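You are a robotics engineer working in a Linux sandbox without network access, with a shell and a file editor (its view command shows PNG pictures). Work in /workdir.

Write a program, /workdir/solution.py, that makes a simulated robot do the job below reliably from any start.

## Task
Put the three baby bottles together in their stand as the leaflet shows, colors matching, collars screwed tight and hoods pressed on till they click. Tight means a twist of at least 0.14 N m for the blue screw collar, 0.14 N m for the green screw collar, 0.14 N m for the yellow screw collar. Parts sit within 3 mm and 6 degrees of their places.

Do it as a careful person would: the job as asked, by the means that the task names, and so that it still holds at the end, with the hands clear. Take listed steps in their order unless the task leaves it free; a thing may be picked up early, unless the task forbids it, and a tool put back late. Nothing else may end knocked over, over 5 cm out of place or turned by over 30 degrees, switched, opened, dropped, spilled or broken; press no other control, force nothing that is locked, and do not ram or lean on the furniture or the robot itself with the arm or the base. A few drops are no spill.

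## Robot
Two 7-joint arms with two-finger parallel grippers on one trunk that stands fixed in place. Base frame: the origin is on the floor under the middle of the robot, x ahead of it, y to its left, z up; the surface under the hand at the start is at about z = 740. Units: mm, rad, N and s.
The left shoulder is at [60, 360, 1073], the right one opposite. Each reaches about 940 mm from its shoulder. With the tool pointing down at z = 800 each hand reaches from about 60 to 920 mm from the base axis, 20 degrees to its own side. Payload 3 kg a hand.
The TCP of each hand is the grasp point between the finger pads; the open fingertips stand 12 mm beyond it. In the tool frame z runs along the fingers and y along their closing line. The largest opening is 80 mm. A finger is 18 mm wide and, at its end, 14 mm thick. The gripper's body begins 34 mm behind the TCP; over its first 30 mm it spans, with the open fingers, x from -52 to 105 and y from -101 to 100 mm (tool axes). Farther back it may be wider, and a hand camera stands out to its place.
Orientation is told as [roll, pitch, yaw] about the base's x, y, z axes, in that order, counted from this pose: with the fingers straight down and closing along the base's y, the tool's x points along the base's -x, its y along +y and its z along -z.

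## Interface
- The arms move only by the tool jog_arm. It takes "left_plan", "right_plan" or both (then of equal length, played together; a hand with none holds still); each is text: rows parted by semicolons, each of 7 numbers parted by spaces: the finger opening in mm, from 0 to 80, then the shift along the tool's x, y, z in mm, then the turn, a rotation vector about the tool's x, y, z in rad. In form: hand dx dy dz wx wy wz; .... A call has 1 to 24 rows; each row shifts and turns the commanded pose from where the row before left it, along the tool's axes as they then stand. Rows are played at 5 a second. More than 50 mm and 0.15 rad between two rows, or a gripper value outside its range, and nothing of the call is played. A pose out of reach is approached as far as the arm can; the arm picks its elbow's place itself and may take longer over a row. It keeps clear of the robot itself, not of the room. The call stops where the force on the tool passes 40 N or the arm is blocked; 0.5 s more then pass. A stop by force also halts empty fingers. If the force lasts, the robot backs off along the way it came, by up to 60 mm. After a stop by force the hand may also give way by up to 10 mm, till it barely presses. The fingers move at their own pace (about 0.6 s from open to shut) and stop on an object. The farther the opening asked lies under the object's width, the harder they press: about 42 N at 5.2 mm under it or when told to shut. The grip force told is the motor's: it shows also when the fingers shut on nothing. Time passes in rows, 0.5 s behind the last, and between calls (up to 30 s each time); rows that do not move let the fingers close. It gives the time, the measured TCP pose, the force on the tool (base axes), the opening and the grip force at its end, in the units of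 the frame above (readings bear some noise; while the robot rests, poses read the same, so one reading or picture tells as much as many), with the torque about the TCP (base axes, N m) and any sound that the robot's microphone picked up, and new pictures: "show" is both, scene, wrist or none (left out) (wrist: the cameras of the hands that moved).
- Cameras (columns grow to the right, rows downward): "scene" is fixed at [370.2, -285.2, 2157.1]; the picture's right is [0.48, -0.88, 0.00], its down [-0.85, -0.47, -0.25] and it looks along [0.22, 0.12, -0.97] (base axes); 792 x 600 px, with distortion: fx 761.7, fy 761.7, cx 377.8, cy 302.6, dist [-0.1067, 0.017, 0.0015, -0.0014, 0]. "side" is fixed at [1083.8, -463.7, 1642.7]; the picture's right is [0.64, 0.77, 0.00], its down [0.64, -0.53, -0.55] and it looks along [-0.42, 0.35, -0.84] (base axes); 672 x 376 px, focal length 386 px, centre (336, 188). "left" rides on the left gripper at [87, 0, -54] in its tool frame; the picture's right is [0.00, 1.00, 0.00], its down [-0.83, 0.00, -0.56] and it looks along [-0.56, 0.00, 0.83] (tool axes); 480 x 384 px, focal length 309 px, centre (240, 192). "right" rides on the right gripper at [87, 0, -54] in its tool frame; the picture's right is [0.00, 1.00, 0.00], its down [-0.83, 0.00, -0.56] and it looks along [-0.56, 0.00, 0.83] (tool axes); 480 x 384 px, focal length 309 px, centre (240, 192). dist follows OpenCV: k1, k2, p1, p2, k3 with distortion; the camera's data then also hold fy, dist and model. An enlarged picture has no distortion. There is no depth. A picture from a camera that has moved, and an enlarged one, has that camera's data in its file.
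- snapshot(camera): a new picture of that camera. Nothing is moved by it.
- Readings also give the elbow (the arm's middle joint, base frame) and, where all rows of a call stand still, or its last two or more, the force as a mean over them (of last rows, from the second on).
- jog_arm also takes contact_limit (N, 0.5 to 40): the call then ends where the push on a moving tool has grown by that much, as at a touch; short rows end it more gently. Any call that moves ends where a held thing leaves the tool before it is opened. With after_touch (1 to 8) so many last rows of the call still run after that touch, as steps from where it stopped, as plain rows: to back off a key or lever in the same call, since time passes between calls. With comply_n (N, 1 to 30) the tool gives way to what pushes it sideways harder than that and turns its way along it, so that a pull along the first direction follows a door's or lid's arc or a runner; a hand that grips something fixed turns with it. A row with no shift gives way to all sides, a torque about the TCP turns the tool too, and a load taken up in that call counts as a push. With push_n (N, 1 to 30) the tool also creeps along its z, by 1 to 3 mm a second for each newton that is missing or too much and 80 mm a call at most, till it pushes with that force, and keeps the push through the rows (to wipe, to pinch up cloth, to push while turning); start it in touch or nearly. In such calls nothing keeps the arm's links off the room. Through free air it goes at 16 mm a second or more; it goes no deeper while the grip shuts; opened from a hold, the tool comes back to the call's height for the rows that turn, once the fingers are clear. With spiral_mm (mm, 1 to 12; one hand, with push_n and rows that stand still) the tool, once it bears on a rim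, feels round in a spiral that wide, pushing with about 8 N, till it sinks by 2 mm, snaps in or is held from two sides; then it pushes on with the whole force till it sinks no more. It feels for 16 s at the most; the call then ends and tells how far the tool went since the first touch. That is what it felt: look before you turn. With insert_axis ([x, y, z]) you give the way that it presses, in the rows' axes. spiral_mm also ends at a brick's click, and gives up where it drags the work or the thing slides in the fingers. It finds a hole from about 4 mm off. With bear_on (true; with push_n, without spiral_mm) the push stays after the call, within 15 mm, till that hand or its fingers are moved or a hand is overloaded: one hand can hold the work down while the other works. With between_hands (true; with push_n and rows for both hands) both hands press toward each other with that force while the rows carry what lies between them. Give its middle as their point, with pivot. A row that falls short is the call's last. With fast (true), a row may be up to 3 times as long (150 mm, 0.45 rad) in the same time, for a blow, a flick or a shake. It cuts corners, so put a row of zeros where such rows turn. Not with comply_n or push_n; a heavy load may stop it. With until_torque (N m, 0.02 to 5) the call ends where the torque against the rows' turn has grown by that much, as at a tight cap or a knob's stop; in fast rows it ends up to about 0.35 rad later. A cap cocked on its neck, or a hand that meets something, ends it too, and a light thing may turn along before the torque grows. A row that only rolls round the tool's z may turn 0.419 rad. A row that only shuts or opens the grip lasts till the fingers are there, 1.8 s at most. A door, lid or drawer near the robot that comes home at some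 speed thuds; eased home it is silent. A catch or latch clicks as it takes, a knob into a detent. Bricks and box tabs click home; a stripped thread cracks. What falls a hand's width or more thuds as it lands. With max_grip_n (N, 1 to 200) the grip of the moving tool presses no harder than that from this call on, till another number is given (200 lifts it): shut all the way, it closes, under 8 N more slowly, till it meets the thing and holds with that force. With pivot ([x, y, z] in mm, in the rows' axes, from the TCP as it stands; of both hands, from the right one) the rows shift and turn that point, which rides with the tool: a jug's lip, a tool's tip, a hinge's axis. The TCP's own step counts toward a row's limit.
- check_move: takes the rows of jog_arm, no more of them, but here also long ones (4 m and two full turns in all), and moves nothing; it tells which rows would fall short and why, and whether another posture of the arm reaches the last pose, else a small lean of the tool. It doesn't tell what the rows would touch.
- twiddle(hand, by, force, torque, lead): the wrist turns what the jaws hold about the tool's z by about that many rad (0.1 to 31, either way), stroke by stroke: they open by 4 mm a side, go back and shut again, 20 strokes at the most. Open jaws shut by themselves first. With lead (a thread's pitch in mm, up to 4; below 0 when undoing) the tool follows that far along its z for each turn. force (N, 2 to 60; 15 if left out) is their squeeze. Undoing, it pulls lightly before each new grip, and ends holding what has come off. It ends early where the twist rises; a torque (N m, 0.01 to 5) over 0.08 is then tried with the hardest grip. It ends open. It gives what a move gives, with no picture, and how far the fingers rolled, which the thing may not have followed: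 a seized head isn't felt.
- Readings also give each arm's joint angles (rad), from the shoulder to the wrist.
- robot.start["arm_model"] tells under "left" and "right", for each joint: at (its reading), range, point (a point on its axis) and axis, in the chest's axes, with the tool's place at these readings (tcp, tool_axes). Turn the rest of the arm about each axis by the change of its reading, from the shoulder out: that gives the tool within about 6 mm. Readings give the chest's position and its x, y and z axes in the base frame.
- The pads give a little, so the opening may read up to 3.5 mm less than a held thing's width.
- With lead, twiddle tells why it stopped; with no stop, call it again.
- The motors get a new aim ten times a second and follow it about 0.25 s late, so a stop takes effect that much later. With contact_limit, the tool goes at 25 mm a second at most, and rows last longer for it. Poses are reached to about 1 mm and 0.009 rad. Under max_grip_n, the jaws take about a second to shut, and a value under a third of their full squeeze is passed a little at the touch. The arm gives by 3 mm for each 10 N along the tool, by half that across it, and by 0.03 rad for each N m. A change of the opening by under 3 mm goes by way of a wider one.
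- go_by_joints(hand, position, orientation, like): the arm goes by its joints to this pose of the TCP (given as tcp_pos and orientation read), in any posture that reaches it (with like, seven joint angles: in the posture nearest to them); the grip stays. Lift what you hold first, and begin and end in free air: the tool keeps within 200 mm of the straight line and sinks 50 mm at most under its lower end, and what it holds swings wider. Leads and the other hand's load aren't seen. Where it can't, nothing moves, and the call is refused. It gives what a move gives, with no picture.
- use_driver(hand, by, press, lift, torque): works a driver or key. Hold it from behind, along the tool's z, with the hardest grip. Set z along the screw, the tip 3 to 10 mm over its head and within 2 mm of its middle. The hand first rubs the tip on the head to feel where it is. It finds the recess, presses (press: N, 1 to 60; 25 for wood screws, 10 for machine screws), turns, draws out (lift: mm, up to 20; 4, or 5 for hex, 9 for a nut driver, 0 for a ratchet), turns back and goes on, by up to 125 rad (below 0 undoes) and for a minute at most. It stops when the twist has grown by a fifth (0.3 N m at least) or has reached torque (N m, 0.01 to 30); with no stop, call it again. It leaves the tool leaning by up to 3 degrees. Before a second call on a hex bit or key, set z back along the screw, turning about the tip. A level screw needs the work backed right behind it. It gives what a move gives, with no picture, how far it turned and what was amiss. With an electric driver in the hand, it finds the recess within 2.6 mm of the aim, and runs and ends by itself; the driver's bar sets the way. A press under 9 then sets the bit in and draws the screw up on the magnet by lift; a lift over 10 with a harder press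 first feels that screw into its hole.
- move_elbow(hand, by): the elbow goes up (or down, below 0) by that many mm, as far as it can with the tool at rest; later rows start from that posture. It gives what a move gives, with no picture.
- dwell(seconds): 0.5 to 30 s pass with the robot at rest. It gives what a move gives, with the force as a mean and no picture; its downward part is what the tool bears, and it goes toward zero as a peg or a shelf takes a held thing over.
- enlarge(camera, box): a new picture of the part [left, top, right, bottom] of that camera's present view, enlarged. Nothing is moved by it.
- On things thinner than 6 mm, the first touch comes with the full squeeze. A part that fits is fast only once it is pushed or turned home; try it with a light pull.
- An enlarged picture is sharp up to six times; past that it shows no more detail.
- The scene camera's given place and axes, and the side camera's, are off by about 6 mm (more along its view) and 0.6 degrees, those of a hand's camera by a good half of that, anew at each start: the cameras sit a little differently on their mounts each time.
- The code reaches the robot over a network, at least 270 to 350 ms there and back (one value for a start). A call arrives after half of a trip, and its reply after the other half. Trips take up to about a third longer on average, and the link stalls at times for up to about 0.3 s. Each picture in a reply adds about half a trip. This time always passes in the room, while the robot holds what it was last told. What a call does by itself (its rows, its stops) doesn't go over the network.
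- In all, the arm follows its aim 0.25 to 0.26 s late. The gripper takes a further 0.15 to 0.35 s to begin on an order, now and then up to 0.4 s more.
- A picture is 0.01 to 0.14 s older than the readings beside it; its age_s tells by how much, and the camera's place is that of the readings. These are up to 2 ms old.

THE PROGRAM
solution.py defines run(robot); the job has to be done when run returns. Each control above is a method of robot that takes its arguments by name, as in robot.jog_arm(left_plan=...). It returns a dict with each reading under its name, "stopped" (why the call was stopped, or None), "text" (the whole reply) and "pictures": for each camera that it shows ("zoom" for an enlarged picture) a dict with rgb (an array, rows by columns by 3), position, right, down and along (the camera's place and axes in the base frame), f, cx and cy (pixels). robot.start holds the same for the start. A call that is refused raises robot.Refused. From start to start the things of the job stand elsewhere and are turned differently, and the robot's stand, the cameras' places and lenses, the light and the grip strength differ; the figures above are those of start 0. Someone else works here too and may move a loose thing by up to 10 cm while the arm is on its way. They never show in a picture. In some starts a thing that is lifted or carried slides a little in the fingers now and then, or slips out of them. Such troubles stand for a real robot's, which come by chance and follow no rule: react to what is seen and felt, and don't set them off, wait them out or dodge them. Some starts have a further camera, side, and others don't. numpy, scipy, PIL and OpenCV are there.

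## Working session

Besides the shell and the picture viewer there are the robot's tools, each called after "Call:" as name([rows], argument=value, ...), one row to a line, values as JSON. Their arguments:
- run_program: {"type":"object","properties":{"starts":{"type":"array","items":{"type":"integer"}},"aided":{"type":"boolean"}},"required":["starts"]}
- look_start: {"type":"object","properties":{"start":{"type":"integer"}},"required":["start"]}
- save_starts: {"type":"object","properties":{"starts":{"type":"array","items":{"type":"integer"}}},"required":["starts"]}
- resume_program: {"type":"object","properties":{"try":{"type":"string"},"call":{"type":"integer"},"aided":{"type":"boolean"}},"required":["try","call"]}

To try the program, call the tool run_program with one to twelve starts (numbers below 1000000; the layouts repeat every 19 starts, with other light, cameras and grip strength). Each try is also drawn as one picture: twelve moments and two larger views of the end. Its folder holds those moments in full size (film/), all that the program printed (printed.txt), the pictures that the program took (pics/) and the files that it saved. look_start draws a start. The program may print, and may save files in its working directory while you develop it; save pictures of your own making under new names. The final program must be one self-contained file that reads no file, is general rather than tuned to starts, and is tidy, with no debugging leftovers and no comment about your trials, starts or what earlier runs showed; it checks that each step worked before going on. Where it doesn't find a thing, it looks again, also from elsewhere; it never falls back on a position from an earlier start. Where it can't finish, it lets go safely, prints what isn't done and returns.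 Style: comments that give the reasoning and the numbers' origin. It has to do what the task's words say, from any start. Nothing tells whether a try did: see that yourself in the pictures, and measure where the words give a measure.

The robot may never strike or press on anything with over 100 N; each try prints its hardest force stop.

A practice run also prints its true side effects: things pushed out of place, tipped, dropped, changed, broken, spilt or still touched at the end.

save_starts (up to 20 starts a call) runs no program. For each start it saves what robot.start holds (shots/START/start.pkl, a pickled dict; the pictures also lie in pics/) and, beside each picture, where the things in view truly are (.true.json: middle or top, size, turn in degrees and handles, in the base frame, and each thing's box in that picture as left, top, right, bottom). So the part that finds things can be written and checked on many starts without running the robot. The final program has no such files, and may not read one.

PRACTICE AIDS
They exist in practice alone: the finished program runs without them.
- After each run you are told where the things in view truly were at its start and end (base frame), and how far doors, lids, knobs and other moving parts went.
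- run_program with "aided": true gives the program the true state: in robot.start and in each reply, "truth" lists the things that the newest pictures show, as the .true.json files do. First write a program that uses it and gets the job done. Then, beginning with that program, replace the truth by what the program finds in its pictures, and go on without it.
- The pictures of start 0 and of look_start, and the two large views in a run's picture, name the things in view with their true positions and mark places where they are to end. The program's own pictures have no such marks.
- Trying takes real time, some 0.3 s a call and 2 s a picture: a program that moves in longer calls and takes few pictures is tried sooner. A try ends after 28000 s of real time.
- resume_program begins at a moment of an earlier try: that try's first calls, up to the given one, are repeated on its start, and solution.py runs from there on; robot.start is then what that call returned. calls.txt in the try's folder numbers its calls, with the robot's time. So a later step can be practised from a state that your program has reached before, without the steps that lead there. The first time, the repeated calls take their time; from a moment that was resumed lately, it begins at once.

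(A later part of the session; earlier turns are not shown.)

```bash
cd /workdir; ls; ls src dev runs; wc -l src/*; cat src/00_head.py src/10_things.py src/20_vision.py
```

```text
__pycache__
dev
pics
runs
shots
solution.py
src
start0
dev:
a.py
b.py
build.sh
col.py
e1.py
e2.py
e3.py
e4.py
e5.py
e6.py
e7.py
e8.py
e9.py
fix13.npy
hook.py
lay.png
lay.py
lg.py
lib.py
load.py
m0.png
m12.png
m18.png
m6.png
mk.sh
mont.py
prof.py
prof2.py
s2.sh
sheet.png
sheet.py
show.sh
sub.py
t_detect.py
t_leaf.py
t_plan.py
t_prof.py
truth.txt
v.sh
v1.py
x1.py

runs:
002_start0
003_start13
004_start13
005_start13
006_start13
007_start13
008_start13
009_start13
010_start13
011_start13
012_start13
013_start13
014_start13
015_start13
016_start13

src:
00_head.py
10_things.py
20_vision.py
30_arm.py
40_plan.py
50_table.py
60_job.py
   52 src/00_head.py
  101 src/10_things.py
  310 src/20_vision.py
  176 src/30_arm.py
  157 src/40_plan.py
  178 src/50_table.py
  466 src/60_job.py
 1440 total
"""Put three baby bottles together in their stand.

The leaflet's order is kept: bottles into the rings of their colour, nipples
onto the necks, collars screwed on, hoods pressed on. Every part is a turned
body of one colour, so it is found and measured by fitting its known outline
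to the colour edges in the hand cameras' pictures.

Units are mm, rad and N, in the base frame unless a name says otherwise.
"""
import copy
import itertools
from dataclasses import dataclass, replace

import cv2
import numpy as np
from scipy.ndimage import map_coordinates
from scipy.spatial.transform import Rotation

TABLE = 740.0
UP = np.array([0.0, 0.0, 1.0])
COLOURS = ("blue", "green", "yellow")


class Trouble(Exception):
    """A step did not go as planned; the caller may try it afresh."""


def unit(vector):
    return vector / np.linalg.norm(vector)


def turn(rotation_vector):
    return cv2.Rodrigues(np.asarray(rotation_vector, float))[0]


def turn_between(a, b):
    """The smallest rotation that takes the unit vector a to b."""
    axis = np.array([a[1] * b[2] - a[2] * b[1], a[2] * b[0] - a[0] * b[2], a[0] * b[1] - a[1] * b[0]])
    sine = np.linalg.norm(axis)
    if sine < 1e-9:
        return np.eye(3) if a @ b > 0 else turn(np.pi * unit(np.cross(a, [0.6, 0.8, 0.0])))
    return turn(axis / sine * np.arctan2(sine, a @ b))


def gap(a, b):
    """The level distance between two points."""
    return float(np.hypot(a[0] - b[0], a[1] - b[1]))


def wrap(angle):
    return (angle + np.pi) % (2 * np.pi) - np.pi


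# --------------------------------------------------------------------------
# The things
# --------------------------------------------------------------------------

def circles(profile, count=48):
    """Points on the circles (radius, height) of a turned body."""
    angle = np.linspace(0, 2 * np.pi, count, endpoint=False)
    return np.vstack([np.c_[r * np.cos(angle), r * np.sin(angle), np.full(count, z)]
                      for r, z in profile])


class Shape:
    """A turned body, as measured in close-up pictures.

    `coloured` lists its coloured convex pieces and `bore` the circles of a
    hole that one can look through; a `sleeve` is open at the end that faces
    the camera, because the clear bottle stands in it.
    """

    def __init__(self, radius, height, coloured, bore=(), sleeve=False):
        self.radius, self.height, self.sleeve = radius, height, sleeve
        self.pieces = [circles(piece) for piece in coloured]
        self.bore = [circles([circle]) for circle in bore]
        heights = [z for piece in coloured for _, z in piece]
        self.coloured_middle = (min(heights) + max(heights)) / 2


SHAPES = {
    "base": Shape(28, 6, [[(28, 0), (28, 6)]]),    # twelve of these cover the stand's 236 x 84 mm base
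    "ring": Shape(29.6, 22, [[(29.6, 0), (29.6, 22)]], bore=[(26.5, 0), (26.5, 22)]),
    "bottle": Shape(24.5, 108, [[(25, 25), (25, 55)]], bore=[(25, 25), (25, 55)], sleeve=True),
    "nipple": Shape(17, 42, [[(12.6, 0), (12.6, 6)], [(16.8, 6), (16.8, 8.4)],
                             [(13.3, 8.4), (13.3, 17), (11.2, 24), (5.8, 29.5)],
                             [(5.2, 29.5), (5.7, 37.5), (3.8, 41)]]),
    "collar": Shape(24, 16, [[(23.8, 0), (23.8, 10.5)], [(19.9, 10.5), (19.9, 16)]],
                    bore=[(14, 16), (19, 0)]),
    # The hood's gloss pales its flanks, so its colour ends 1 mm short of them.
    "hood": Shape(24.5, 44, [[(24.4, 0), (24.2, 3)], [(22.9, 3), (22.4, 26), (20.2, 34.5), (15, 41.7)]]),
}


@dataclass(eq=False)
class Thing:
    """A part or a ring: `foot` is the middle of its underside, `axis` points to its top."""
    kind: str
    colour: str
    foot: np.ndarray
    axis: np.ndarray = None

    def __post_init__(self):
        self.shape = SHAPES[self.kind]
        self.axis = UP if self.axis is None else self.axis

    def __str__(self):
        return self.kind if self.kind == "nipple" else f"{self.colour} {self.kind}"

    def place(self, points):
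        """Points of the thing's own frame in the base frame."""
        if self.axis[2] == 1:
            return self.foot + points
        return self.foot + points @ turn_between(UP, self.axis).T

    def at(self, height):
        return self.foot + height * self.axis

    @property
    def top(self):
        return max(self.foot[2], self.at(self.shape.height)[2]) + self.shape.radius * np.hypot(*self.axis[:2])

    @property
    def footprint(self):
        """The radius of an upright post about its middle that contains it."""
        return np.hypot(self.shape.radius, self.shape.height / 2 * np.hypot(*self.axis[:2]))

    def moved(self, shift, tip=(0, 0, 0), about=None):
        """A copy, tipped by a rotation vector about a point and then shifted."""
        rotation, about = turn(tip), self.foot if about is None else about
        return replace(self, foot=about + rotation @ (self.foot - about) + shift, axis=rotation @ self.axis)


@dataclass
class Leaflet:
    """The leaflet, an A3 sheet that leans back on a prop, as an obstacle."""
    middle: np.ndarray    # of its front edge on the table
    facing: float         # the direction in which it leans away

    WIDTH, HEIGHT, DEPTH, LEAN = 420, 265, 193, 0.47

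    def clearance(self, points):
        x, y, z = np.moveaxis(points - self.middle, -1, 0)
        behind = x * np.cos(self.facing) + y * np.sin(self.facing)
        aside = y * np.cos(self.facing) - x * np.sin(self.facing)
        before_sheet = z * np.sin(self.LEAN) - behind * np.cos(self.LEAN)
        # The prop's feet stand out 15 mm at the sides.
        return np.max([before_sheet, np.abs(aside) - self.WIDTH / 2 - 15, z - self.HEIGHT,
                       behind - self.DEPTH], axis=0)

    def hides(self, view, point):
        return self.clearance(np.linspace(view.position, point, 100)).min() < 0


# --------------------------------------------------------------------------
# Seeing
# --------------------------------------------------------------------------

# The paints' RGB relative to the grey table's, read off pictures.
PAINT = {"blue": (0.61, 1, 1.46), "green": (0.58, 1, 0.59),
         "yellow": (1.28, 1, 0.32), "amber": (1.31, 1, 0.63)}
# Two colour differences that are zero for every grey, in light or shade.
CHROMA = np.array([[1, -1, 0], [0.5, 0.5, -1]], np.float32)


class View:
    """A picture and the camera that took it."""

    def __init__(self, picture):
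        self.rgb = np.asarray(picture["rgb"], np.float32)
        self.size = np.array(self.rgb.shape[1::-1])
        self.position = np.array(picture["position"], float)
        self.axes = np.array([picture[name] for name in ("right", "down", "along")], float)
        self.focal = np.array([picture["f"], picture.get("fy", picture["f"])], float)
        self.centre = np.array([picture["cx"], picture["cy"]], float)
        self.distortion = np.array(picture.get("dist", np.zeros(5)), float)
        self.signal, self.mask, self.grey = {}, {}, None

    def corrected(self, error):
        """The same view with the camera shifted and turned, in its own axes, by error[:3] and error[3:]."""
        view = copy.copy(self)
        view.position = self.position + error[:3] @ self.axes
        view.axes = turn(error[3:]) @ self.axes
        return view

    def project(self, points):
        local = (points - self.position) @ self.axes.T
        flat = local[..., :2] / np.maximum(local[..., 2:], 1.0)
        if self.distortion.any():
            k1, k2, p1, p2, k3 = self.distortion
            x, y = flat[..., 0], flat[..., 1]
            rr = x * x + y * y
            radial = 1 + rr * (k1 + rr * (k2 + rr * k3))
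            flat = np.stack([x * radial + 2 * p1 * x * y + p2 * (rr + 2 * x * x),
                             y * radial + 2 * p2 * x * y + p1 * (rr + 2 * y * y)], -1)
        return flat * self.focal + self.centre

    def on_level(self, pixel, height):
        """Where the ray through a pixel meets a level plane; None if it runs too flat."""
        flat = ((np.asarray(pixel, float) - self.centre) / self.focal).reshape(1, 1, 2)
        ray = np.append(cv2.undistortPoints(flat, np.eye(3), self.distortion), 1) @ self.axes
        if ray[2] > -0.2 or height >= self.position[2]:
            return None
        return self.position + ray * (height - self.position[2]) / ray[2]

    def scale(self, point):
        """Pixels per mm at a point."""
        return self.focal[0] / max((point - self.position) @ self.axes[2], 20.0)

    def shows(self, pixels, border=2):
        return np.all((pixels >= border) & (pixels < self.size - 1 - border), axis=-1)

    def table_colour(self):
        """The median colour over the middle of the work area, which is mostly bare table."""
        x, y = np.meshgrid(np.arange(620, 860, 6), np.arange(-450, 451, 6))
        pixels = self.project(np.c_[x.ravel(), y.ravel(), np.full(x.size, TABLE)])
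        column, row = pixels[self.shows(pixels)].astype(int).T
        return np.median(self.rgb[row, column], axis=0)

    def sort_colours(self, table_colour):
        """Work out, for each paint, how much of it each pixel has (signal) and which pixels are of it (mask)."""
        rgb = cv2.GaussianBlur(self.rgb, (0, 0), 0.7) / table_colour.astype(np.float32)
        self.grey = rgb.mean(axis=2)
        chroma = rgb @ CHROMA.T
        strength = np.linalg.norm(chroma, axis=2) + 1e-6
        # The paints' saturation is 0.6 to 1; half of that cuts blurred edges in the middle and
        # leaves out what shimmers through a bottle. The offset quiets the grain in deep shade.
        vivid = strength / (self.grey + 0.05) > 0.28
        for name, paint in PAINT.items():
            self.signal[name] = chroma @ unit(CHROMA @ np.float32(paint))
            self.mask[name] = vivid & (self.signal[name] > np.cos(0.5) * strength)
        # Yellow and amber share their hue, but yellow has less than half as much blue as green.
        # Its blurred fringe is as pale as amber, so it takes in two pixels around it.
        deep = self.mask["yellow"] & (rgb[..., 2] + 0.04 < 0.48 * (rgb[..., 1] + 0.04))
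        deep = cv2.morphologyEx(deep.astype(np.uint8), cv2.MORPH_OPEN, np.ones((2, 2), np.uint8))
        near_deep = cv2.dilate(deep, np.ones((5, 5), np.uint8)) > 0
        self.mask["yellow"] &= near_deep
        self.mask["amber"] &= ~near_deep


class Outline:
    """The convex outline that some points have in a picture."""

    def __init__(self, points, pixels):
        order = cv2.convexHull(pixels.astype(np.float32), returnPoints=False)[:, 0]
        self.points, self.pixels = points[order], pixels[order]
        side = np.roll(self.pixels, -1, axis=0) - self.pixels
        self.lengths = np.linalg.norm(side, axis=1) + 1e-9
        self.normals = np.c_[side[:, 1], -side[:, 0]] / self.lengths[:, None]

    def outside(self, pixels):
        """How far pixels lie outside (below 0: inside)."""
        return (pixels @ self.normals.T - np.sum(self.pixels * self.normals, axis=1)).max(axis=1)

    def samples(self):
        """Points of the body and outward normals, some three pixels apart along the outline."""
        run = np.r_[0, np.cumsum(self.lengths)]
        where = np.linspace(0, run[-1], int(np.clip(run[-1] / 3, 12, 120)), endpoint=False)
        side = np.searchsorted(run, where, side="right") - 1
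        share = ((where - run[side]) / self.lengths[side])[:, None]
        following = np.roll(self.points, -1, axis=0)
        return self.points[side] * (1 - share) + following[side] * share, self.normals[side]


def outlines(view, thing):
    """The outlines of a thing's coloured pieces, and those whose common part is cut out of them."""
    bore = thing.shape.bore
    if thing.shape.sleeve:
        height = (view.position - thing.foot) @ thing.axis
        bore = bore[:1] if height < bore[0][0, 2] else bore[1:] if height > bore[1][0, 2] else []
    return [[Outline(points, view.project(thing.place(points))) for points in group]
            for group in (thing.shape.pieces, bore)]


def contour(view, thing):
    """Points (in the thing's frame) where its colour should end, and the way out of it in the picture."""
    pieces, holes = outlines(view, thing)
    points, normals = [], []
    for outline in pieces + holes:
        point, normal = outline.samples()
        pixels = view.project(thing.place(point))
        keep = view.shows(pixels)
        if outline in pieces:
            for other in pieces:
                keep &= other.outside(pixels) > -0.3
            if holes:
                keep &= np.max([hole.outside(pixels) for hole in holes], axis=0) > 2
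        else:
            normal = -normal
            keep &= np.min([piece.outside(pixels) for piece in pieces], axis=0) < -2
            for other in holes:
                keep &= other.outside(pixels) < 0.3
        points.append(point[keep])
        normals.append(normal[keep])
    return np.vstack(points), np.vstack(normals)


def sample(image, pixels, order=1):
    return map_coordinates(image, [pixels[..., 1], pixels[..., 0]], order=order, mode="nearest")


def find_edges(view, thing, reach):
    """Search `reach` mm to both sides of the contour for where the thing's colour really ends.

    Gives the contour points with an edge, their normals, the edges' pixels and
    the number of points that were tried.
    """
    points, normals = contour(view, thing)
    pixels = view.project(thing.place(points))
    span = max(reach * view.scale(thing.at(thing.shape.coloured_middle)), 2.0)
    steps = np.arange(-span - 1, span + 1.01, 0.5)
    lines = pixels[:, None] + steps[:, None] * normals[:, None]
    ahead = normals[:, None]
    signal, mask = view.signal[thing.colour], view.mask[thing.colour].view(np.uint8)
    fall = sample(signal, lines - ahead) - sample(signal, lines + ahead)
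    # Shading makes steps inside a colour too; an edge has the paint behind it and none before it.
    is_edge = (sample(mask, lines - 2 * ahead, 0) > 0) & (sample(mask, lines + 3 * ahead, 0) == 0)
    best = np.argmax((fall * is_edge)[:, 1:-1], axis=1) + 1
    index = np.arange(len(points))
    before, peak, after = (fall[index, best + k] for k in (-1, 0, 1))
    found = is_edge[index, best] & (peak > 0.02) & (peak >= before) & (peak >= after)
    offset = steps[best] + 0.25 * (before - after) / np.minimum(before - 2 * peak + after, -1e-6)
    return points[found], normals[found], (pixels + offset[:, None] * normals)[found], len(points)


def fit(model, spread, reaches=(6, 3, 1.5)):
    """Find the numbers x for which model(x), a list of (view, thing), fits the colour edges best.

    `spread` tells how far from zero each number is expected to lie. Also gives,
    for each pair, the share of its contour that lies on an edge.
    """
    spread = np.asarray(spread, float)
    x = np.zeros(len(spread))
    for reach in reaches:
        edges = [find_edges(view, thing, reach) for view, thing in model(x)]

        def misses(x):
            return [np.sum((view.project(thing.place(points)) - pixels) * normals, axis=1)
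                    for (view, thing), (points, normals, pixels, _) in zip(model(x), edges)]

        start = np.concatenate(misses(x))
        slopes = np.stack([(np.concatenate(misses(x + step)) - start) * 100
                           for step in np.diag(spread / 100)], axis=1)
        step, weights = np.zeros(len(x)), np.ones(len(start))
        for _ in range(8):
            # Neighbouring edges err together, so each counts as if it were good to two pixels.
            weighted = slopes.T * weights / 2.0 ** 2
            step = -np.linalg.solve(weighted @ slopes + np.eye(len(x)), weighted @ start + x / spread)
            miss = np.abs(start + slopes @ step)
            usual = max(1.5 * np.median(miss), 0.5) if len(miss) else 1.0
            weights = 1 / (1 + (miss / usual) ** 2) ** 2
        x = x + step * spread
    shares = [np.sum(np.abs(miss) < max(1.0, view.scale(thing.foot))) / max(tried, 20)
              for miss, (view, thing), (*_, tried) in zip(misses(x), model(x), edges)]
    return x, np.array(shares)


def overlap(view, thing):
    """How well the thing's drawn shape and its colour's pixels there agree, from 0 to 1."""
    pieces, holes = outlines(view, thing)
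    corners = np.vstack([piece.pixels for piece in pieces])
    if view.shows(corners).mean() < 0.75:
        return 0.0
    halo = max(4 * view.scale(thing.foot), 3)
    low = np.maximum(corners.min(axis=0) - halo, 0).astype(int)
    high = np.minimum(corners.max(axis=0) + halo + 1, view.size).astype(int)

    def drawn(outline):
        canvas = np.zeros((high - low)[::-1], np.uint8)
        return cv2.fillConvexPoly(canvas, np.int32((outline.pixels - low) * 16), 1, shift=4) > 0

    body = np.any([drawn(piece) for piece in pieces], axis=0)
    near = cv2.distanceTransform(np.uint8(~body), cv2.DIST_L2, 3) < halo
    if holes:
        body &= ~np.all([drawn(hole) for hole in holes], axis=0)
    seen = view.mask[thing.colour][low[1]:high[1], low[0]:high[0]] & near
    return np.sum(body & seen) / max(np.sum(body | seen), 1)


def settle(view, thing, reaches=(6, 3, 1.5)):
    """Slide a standing thing over its level onto its edges; gives it and the share that fits."""
    x, shares = fit(lambda x: [(view, thing.moved([*x, 0]))], [20, 20], reaches)
    return thing.moved([*x, 0]), shares[0]


def blobs(view, colour):
    """The middles of the patches of one colour; a long patch may be two things and gives its ends too."""
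    count, labels, stats, middles = cv2.connectedComponentsWithStats(view.mask[colour].view(np.uint8))
    for index in range(1, count):
        point = view.on_level(middles[index], TABLE + 20)
        if point is None or not in_work_area(point):
            continue
        # Parts show 400 to 3500 square mm of their paint.
        area = stats[index, cv2.CC_STAT_AREA] / view.scale(point) ** 2
        if 120 < area < 12000:
            yield middles[index]
            pixels = np.argwhere(labels == index)[:, ::-1] - middles[index]
            variance, directions = np.linalg.eigh(np.cov(pixels.T))
            if area > 1200 and variance[1] > 2 * variance[0]:
                yield from (middles[index] + side * np.sqrt(variance[1]) * directions[:, 1] for side in (-1, 1))


def in_work_area(point):
    """Ahead of the robot and within the 940 mm that an arm reaches, with some to spare."""
    return point[0] > 400 and np.hypot(point[0] - 60, abs(point[1]) - 360) < 1000


def detect(view, kind, colour):
    """All places where an upright thing of this kind and colour fits the picture, and how well.

    A thing in plain view scores over 0.5, another kind of thing in its place under 0.4.
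    """
    level = TABLE + SHAPES["base"].height if kind == "ring" else TABLE
    found = []
    for pixel in blobs(view, colour):
        middle = view.on_level(pixel, level + SHAPES[kind].coloured_middle)
        if middle is None:
            continue
        if kind == "bottle":
            # Only the near side of the band shows, and its middle lies 19 mm before the axis.
            middle[:2] += 19 * unit(middle[:2] - view.position[:2])
        thing, share = settle(view, Thing(kind, colour, np.array([*middle[:2], level])), (10, 4, 2))
        score = share * overlap(view, thing) if share > 0.5 else 0
        if score > 0.45:
            found.append((thing, score))
    return found


def find_leaflet(views):
    """Find the leaflet's front edge: 420 mm of white with bare table before it. None if there is none.

    The pictures are laid flat onto the table and averaged. That keeps the edge,
    which lies on the table, and fades the white bottles and arms, which each
    picture casts elsewhere.
    """
    cell, half, centre = 4.0, 170, np.array([900.0, 0.0, TABLE])
    steps = (np.arange(2 * half + 1) - half) * cell
    grid = centre + np.stack([*np.meshgrid(steps, steps), np.zeros((len(steps),) * 2)], axis=-1)
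    total, count = np.zeros((2, *grid.shape[:2]), np.float32)
    for view in views:
        pixels = view.project(grid)
        grey = sample(view.grey, pixels)
        telling = view.shows(pixels) & (grey > 0.55)    # darker than that are the fingers
        total += telling * np.clip((grey - 1.3) / 0.2, -1, 1)    # paper is 1.5 to 2 times as bright as the table
        count += telling
    white = total / np.maximum(count, 1)
    best, leaflet = 1.2, None
    for facing in np.radians(np.arange(-60, 61, 1.5)):
        turned = cv2.warpAffine(white, cv2.getRotationMatrix2D((half, half), np.degrees(facing), 1), white.shape)
        strips = cv2.blur(turned, (5, int(Leaflet.WIDTH / cell)))
        # The sheet goes on for far behind its edge, unlike the stand's white base,
        # and has table to both sides of it, unlike the wall.
        score = 0.7 * np.roll(strips, -3, 1) + 0.3 * np.roll(strips, -26, 1) - np.roll(strips, 3, 1)
        patches = np.roll(cv2.blur(turned, (5, 12)), -3, 1)
        score -= 0.5 * np.maximum(np.roll(patches, 62, 0), np.roll(patches, -62, 0))
        # It is put up to be read, so it stands ahead of the robot.
        score[np.hypot(*np.meshgrid(1.8 * steps, steps)) > 450] = 0
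        row, column = np.unravel_index(np.argmax(score), score.shape)
        if score[row, column] > best:
            best = score[row, column]
            leaflet = Leaflet(centre + turn(facing * UP) @ [steps[column], steps[row], 0], facing)
    return leaflet
```

```bash
cd /workdir; cat src/30_arm.py src/40_plan.py
```

```text
# --------------------------------------------------------------------------
# Moving
# --------------------------------------------------------------------------

TOOL_DOWN = np.diag([-1.0, 1.0, -1.0])
GIVE = 0.55    # mm that the commanded pose lies deeper than the tool for each newton of push
TOUCH = 4      # N; well over the 1.5 N that the force reading wanders


@dataclass
class Pose:
    """A pose of the tool: turned by `yaw` while it points down, then tipped by the rotation vector `lean`."""
    position: np.ndarray
    yaw: float
    lean: np.ndarray

    @classmethod
    def tilted(cls, position, yaw, tilt=0.0):
        """Tipped about the closing line, so the pads stay upright; above 0 the camera's side goes down."""
        return cls(np.array(position, float), yaw, tilt * np.array([np.sin(yaw), -np.cos(yaw), 0]))

    @property
    def axes(self):
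        return turn(self.lean) @ turn(self.yaw * UP) @ TOOL_DOWN

    def shifted(self, shift):
        return replace(self, position=self.position + shift)

    def at_height(self, height):
        return replace(self, position=np.array([*self.position[:2], height]))

    def towards(self, other, share):
        return Pose(self.position + share * (other.position - self.position),
                    self.yaw + share * (other.yaw - self.yaw), self.lean + share * (other.lean - self.lean))

    def carry(self, thing):
        """A thing given in the tool's frame, in the base frame."""
        return replace(thing, foot=self.position + self.axes @ thing.foot, axis=self.axes @ thing.axis)

    def take(self, thing):
        """A thing given in the base frame, in the tool's frame."""
        return replace(thing, foot=(thing.foot - self.position) @ self.axes, axis=thing.axis @ self.axes)


class Arm:
    """One arm with its hand and camera."""

    def __init__(self, robot, side):
        self.robot, self.side = robot, side
        self.sign = 1 if side == "left" else -1
        self.shoulder = np.array([60.0, 360.0 * self.sign, 1073.0])
        self.camera_error = np.zeros(6)
        self.table_colour = None
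        self.held = None    # the thing between the fingers, in the tool's frame
        self.read(robot.start)
        self.opening = min(self.width, 80.0)

    # ---- what the arm can do

    def bearing(self, point):
        return np.arctan2(point[1] - self.shoulder[1], point[0] - self.shoulder[0])

    def middle_yaw(self, point):
        """The yaw at which the last joint is in the middle of its +-2.87 rad."""
        return self.bearing(point) - self.sign * np.pi / 4

    def reserve(self, pose):
        """How much farther the arm could stretch at this pose.

        By the arm's model the wrist lies 207 mm behind the TCP and 88 mm from
        the tool's axis toward the shoulder, and at most 719 mm from the shoulder.
        """
        return 719 - np.linalg.norm(self.wrist(pose) - self.shoulder)

    def wrist(self, pose):
        along = pose.axes[:, 2]
        flange = pose.position - 207 * along
        inward = self.shoulder - flange
        return flange + 88 * unit(inward - (inward @ along) * along)

    def pose_of(self, position, axes):
        lean = turn_between(-UP, axes[:, 2])
        level = lean.T @ axes @ TOOL_DOWN
        middle = self.middle_yaw(position)
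        return Pose(np.array(position, float), middle + wrap(np.arctan2(level[1, 0], level[0, 0]) - middle),
                    Rotation.from_matrix(lean).as_rotvec())

    # ---- readings

    def read(self, reply, as_planned=False):
        self.text = reply["text"]
        self.force = np.array(reply.get(f"{self.side}_mean force", reply[f"{self.side}_contact_force"]), float)
        self.width = reply[f"{self.side}_width"]
        axes = Rotation.from_euler("xyz", reply[f"{self.side}_orientation"]).as_matrix() @ TOOL_DOWN
        self.pose = self.pose_of(reply[f"{self.side}_tcp_pos"], axes)
        # Rows start from the commanded pose, which isn't told. Counting the rows gives it best, since the
        # joints' play keeps the tool up to 3 mm from it; after a stop or a push only the readings tell.
        self.push = self.force[2] if self.force[2] > 2 else 0.0
        felt = self.pose.shifted(-GIVE * self.push * UP)
        if not as_planned or np.linalg.norm(self.aim.position - felt.position) > 6 or abs(self.aim.yaw - felt.yaw) > 0.03:
            self.aim = felt

    def look(self):
        view = View(self.robot.snapshot(camera=self.side)["pictures"][self.side])
        if self.table_colour is None:
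            self.table_colour = view.table_colour()
        view.sort_colours(self.table_colour)
        return view.corrected(self.camera_error)

    # ---- moves

    def play(self, poses, opening=None, **options):
        """Play one row for each pose; gives why the arm was stopped, or None."""
        self.opening = float(np.clip(self.opening if opening is None else opening, 0, 80))
        for first in range(0, len(poses), 24):
            rows = []
            for pose in poses[first:first + 24]:
                axes = self.aim.axes
                row = [self.opening, *((pose.position - self.aim.position) @ axes),
                       *Rotation.from_matrix(axes.T @ pose.axes).as_rotvec()]
                rows.append(" ".join(f"{value:.5f}" for value in row))
                self.aim = pose
            reply = self.robot.jog_arm(**{f"{self.side}_plan": "; ".join(rows)}, **options)
            self.read(reply, as_planned=not reply["stopped"] and "push_n" not in options)
            if reply["stopped"]:
                return reply["stopped"]
        return None

    def path(self, corners, stride, twist=0.14):
        """Poses in straight lines through the corners. The arm follows late, so it rests for a row at each."""
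        poses, last = [], self.aim
        for corner in corners:
            rows = max(np.linalg.norm(corner.position - last.position) / stride,
                       (abs(corner.yaw - last.yaw) + np.linalg.norm(corner.lean - last.lean)) / twist)
            if rows > 1e-3:
                count = int(np.ceil(rows))
                poses += [last.towards(corner, (k + 1) / count) for k in range(count)] + [corner]
                last = corner
        return poses + [last]

    def move(self, corners, opening=None, stride=48):
        """Move through free air."""
        stopped = self.play(self.path(corners, min(stride, 35) if self.held else stride), opening)
        if stopped:
            raise Trouble(f"the {self.side} arm was {stopped}")
        goal = corners[-1]
        if np.linalg.norm(self.pose.position - goal.position) > 10 or abs(self.pose.yaw - goal.yaw) > 0.05:
            raise Trouble(f"the {self.side} arm fell short of its goal")

    def feel(self, goal, limit, stride=10, opening=None):
        """Move slowly until the push has grown by `limit`; tells whether it touched something."""
        stopped = self.play(self.path([goal], stride), opening, contact_limit=limit)
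        if stopped and "force" not in stopped:
            raise Trouble(f"the {self.side} arm was {stopped}")
        return bool(stopped)

    def descend(self, offset, goal, clear):
        """Bring the tool's point `offset` down to `goal`; tells whether something was touched on the way.

        The joints' play stays on one side as long as the arm keeps going down, so
        the aim is corrected in steps on the way, to be exact `clear` mm over the goal.
        """
        def miss(height):
            return goal + height * UP - self.pose.position - self.pose.axes @ offset

        for step, height in enumerate((clear + 19, clear + 13, clear + 8, clear + 3)):
            if step > 1 and np.linalg.norm(miss(height)[:2]) < 0.5:
                break
            if self.feel(self.aim.shifted(miss(height)), TOUCH):
                return True
        return self.feel(self.aim.shifted(miss(0)), TOUCH, 3)

    def grip(self, opening, force=200):
        self.play([self.aim], opening, max_grip_n=force)


# --------------------------------------------------------------------------
# Planning
# --------------------------------------------------------------------------

@dataclass
class Handling:
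    height: float    # of the TCP over the part's foot
    width: float     # that the part has there
    seat: float      # height of its foot over the table when it has been put in its place


# The fingertips stand 12 mm beyond the TCP and the palm 34 mm behind it. The bottle is taken
# just under its shoulder, the nipple just over its flange, the collar by its ribbed band and the
# hood so high that the palm passes over the hoods beside it.
HANDLING = {
    "ring": Handling(15, 59, 6),
    "bottle": Handling(85, 49, 6),
    "nipple": Handling(23, 26.5, 108),
    "collar": Handling(15, 47.5, 110),
    "hood": Handling(26, 47.5, 114.5),
}
SPARE_OPENING = 14    # 7 mm a side
SHUT_COLLAR = 104     # height of a collar's foot over the table after its two turns of 3 mm


def box_points(x, y, z, spacing=9):
    """Points on the surface of a box with these ranges."""
    ranges = [np.linspace(*span, int(np.ceil((span[1] - span[0]) / spacing)) + 1) for span in (x, y, z)]
    points = np.array(list(itertools.product(*ranges)))
    return points[np.any([np.isin(points[:, k], span) for k, span in enumerate((x, y, z))], axis=0)]


# The hand in the tool's frame, from the task's figures and from pictures of it:
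# the body, which widens toward the back, the box at its one side and the camera at the other.
HAND_BODY = np.vstack([box_points((-22, 22), (-102, 102), (-46, -34), 12),
                       box_points((-31, 31), (-102, 102), (-130, -58), 26),
                       box_points((-56, -32), (-18, 18), (-88, -44), 15),
                       box_points((30, 110), (-18, 18), (-110, -44), 17)])


def hand_points(opening):
    """A finger is 14 mm thick at its tip and 26 mm at the palm."""
    finger = np.array([(x * half, opening / 2 + y * thick, z)
                       for z, half, thick in ((12, 9, 14), (0, 9.5, 17), (-17, 10, 21.5), (-34, 11, 26))
                       for x in (-1, 0, 1) for y in (0, 0.5, 1)])
    return np.vstack([finger, finger * [1, -1, 1], HAND_BODY])


class Obstacles:
    """Things as upright posts, and the leaflet.

    None of them overhangs, so a hand that is clear somewhere is clear all the way up from there.
    """

    def __init__(self, things, leaflet):
        self.leaflet = leaflet
        self.posts = np.array([(*thing.at(thing.shape.height / 2)[:2], thing.footprint, thing.top)
                               for thing in things]).reshape(-1, 4)

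    def clearance(self, points):
        """Each point's distance from the nearest obstacle."""
        middle = points.mean(axis=0)
        span = np.linalg.norm(points[:, :2] - middle[:2], axis=1).max()
        x, y, radius, top = self.posts[np.linalg.norm(self.posts[:, :2] - middle[:2], axis=1) < span + 100].T
        beside = np.hypot(points[:, :1] - x, points[:, 1:2] - y) - radius
        nearest = np.maximum(beside, points[:, 2:] - top).min(axis=1, initial=100)
        return np.minimum(nearest, self.leaflet.clearance(points)) if self.leaflet else nearest

    def room(self, arm, pose, opening, held=None):
        """The least distance of the hand, the wrist and a held thing from the obstacles."""
        points = pose.position + hand_points(opening) @ pose.axes.T
        # The table's height is known well, so the hand may come nearer to it than to other things.
        if points[:, 2].min() < TABLE + 1 or points[-len(HAND_BODY):, 2].min() < TABLE + 6:
            return 0.0
        wrist = arm.wrist(pose)
        forearm = wrist + np.outer([0, 50, 100, 150], unit(arm.shoulder - wrist))
        balls = np.vstack([forearm, pose.position - np.outer([150, 200], pose.axes[:, 2])])
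        room = min(self.clearance(points).min(), self.clearance(balls).min() - 60)
        if held:
            rims = circles([(held.shape.radius, 0), (held.shape.radius, held.shape.height)], 12)
            room = min(room, self.clearance(pose.carry(held).place(rims)).min())
        return room


LEAST_ROOM = 5         # twice what the joints' play and a thing's measured place add up to
AMPLE_ROOM = 14
LEAST_RESERVE = 6      # what the arm's model is good to
AMPLE_RESERVE = 16     # with less the elbow is nearly straight, and swings far for a small step
HOVER = 70             # from this far over a grip, the camera has the part in the middle of its picture


def grip_pose(thing, yaw, tilt=0.0):
    """The pose that takes an upright thing; a tilted finger's corner goes no lower than an upright one's tip."""
    height = HANDLING[thing.kind].height + 12 * (np.cos(tilt) - 1) + 9 * abs(np.sin(tilt))
    return Pose.tilted(thing.foot + height * UP, yaw, tilt)


def yaws(arm, point):
    """The yaws that keep the last joint 0.3 rad from its ends."""
    return arm.middle_yaw(point) + np.linspace(-2.55, 2.55, 35)


def awkwardness(arm, pose, room):
    """Little room counts most; besides, the camera is best kept on the robot's side, away from the leaflet."""
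    return (max(AMPLE_ROOM - room, 0) + 0.5 * max(AMPLE_RESERVE - arm.reserve(pose), 0)
            + 1.5 * abs(pose.yaw - arm.bearing(pose.position)))


def reaches(arm, pose, reserve=LEAST_RESERVE):
    return min(arm.reserve(pose), arm.reserve(pose.shifted(HOVER * UP))) >= reserve


def best_pose(arm, poses, obstacles, opening):
    """The least awkward of the poses that the arm reaches with room to spare, and its cost; else None."""
    best = None
    for pose in sorted(poses, key=lambda pose: awkwardness(arm, pose, AMPLE_ROOM)):
        if best and best[1] <= awkwardness(arm, pose, AMPLE_ROOM):
            break
        if reaches(arm, pose):
            room = obstacles.room(arm, pose, opening)
            cost = awkwardness(arm, pose, room)
            if room >= LEAST_ROOM and (best is None or cost < best[1]):
                best = pose, cost
    return best


def best_grip(arm, thing, obstacles, tilts=(0.0,)):
    """The best pose to take or put down an upright thing, and its cost; None if there is none."""
    best = None
    for tilt in tilts:
        if best and best[1] <= 10 * abs(tilt):
            break
        found = best_pose(arm, [grip_pose(thing, yaw, tilt) for yaw in yaws(arm, thing.foot)],
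                          obstacles, HANDLING[thing.kind].width + SPARE_OPENING)
        if found and (best is None or found[1] + 10 * abs(tilt) < best[1]):
            best = found[0], found[1] + 10 * abs(tilt), tilt
    return best


# A tilted hand reaches up to 90 mm farther, and leans away from what stands beside a part.
TILTS = (0.0, 0.15, -0.15, 0.3, -0.3, 0.4, -0.4, 0.48, -0.48, 0.56, -0.56, 0.7, -0.7)


def route(arm, goal, obstacles):
    """The corners of a way to the goal: up, across as low as is safe, and down."""
    start = arm.aim
    shares = np.linspace(0, 1, 3 + int(gap(start.position, goal.position) / 25 + abs(start.yaw - goal.yaw) / 0.2))
    lowest = max(start.position[2], goal.position[2])
    straight = [[goal]] if start.position[2] > goal.position[2] else []
    arches = ([start.at_height(z), goal.at_height(z), goal] for z in np.arange(lowest, max(lowest, 1090) + 1, 12))
    for corners in itertools.chain(straight, arches):
        leg = corners[:2] if len(corners) > 1 else (start, goal)
        if all(obstacles.room(arm, leg[0].towards(leg[1], share), arm.opening, arm.held) >= 12 for share in shares):
            return corners
    raise Trouble(f"there is no free way for the {arm.side} arm")
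```

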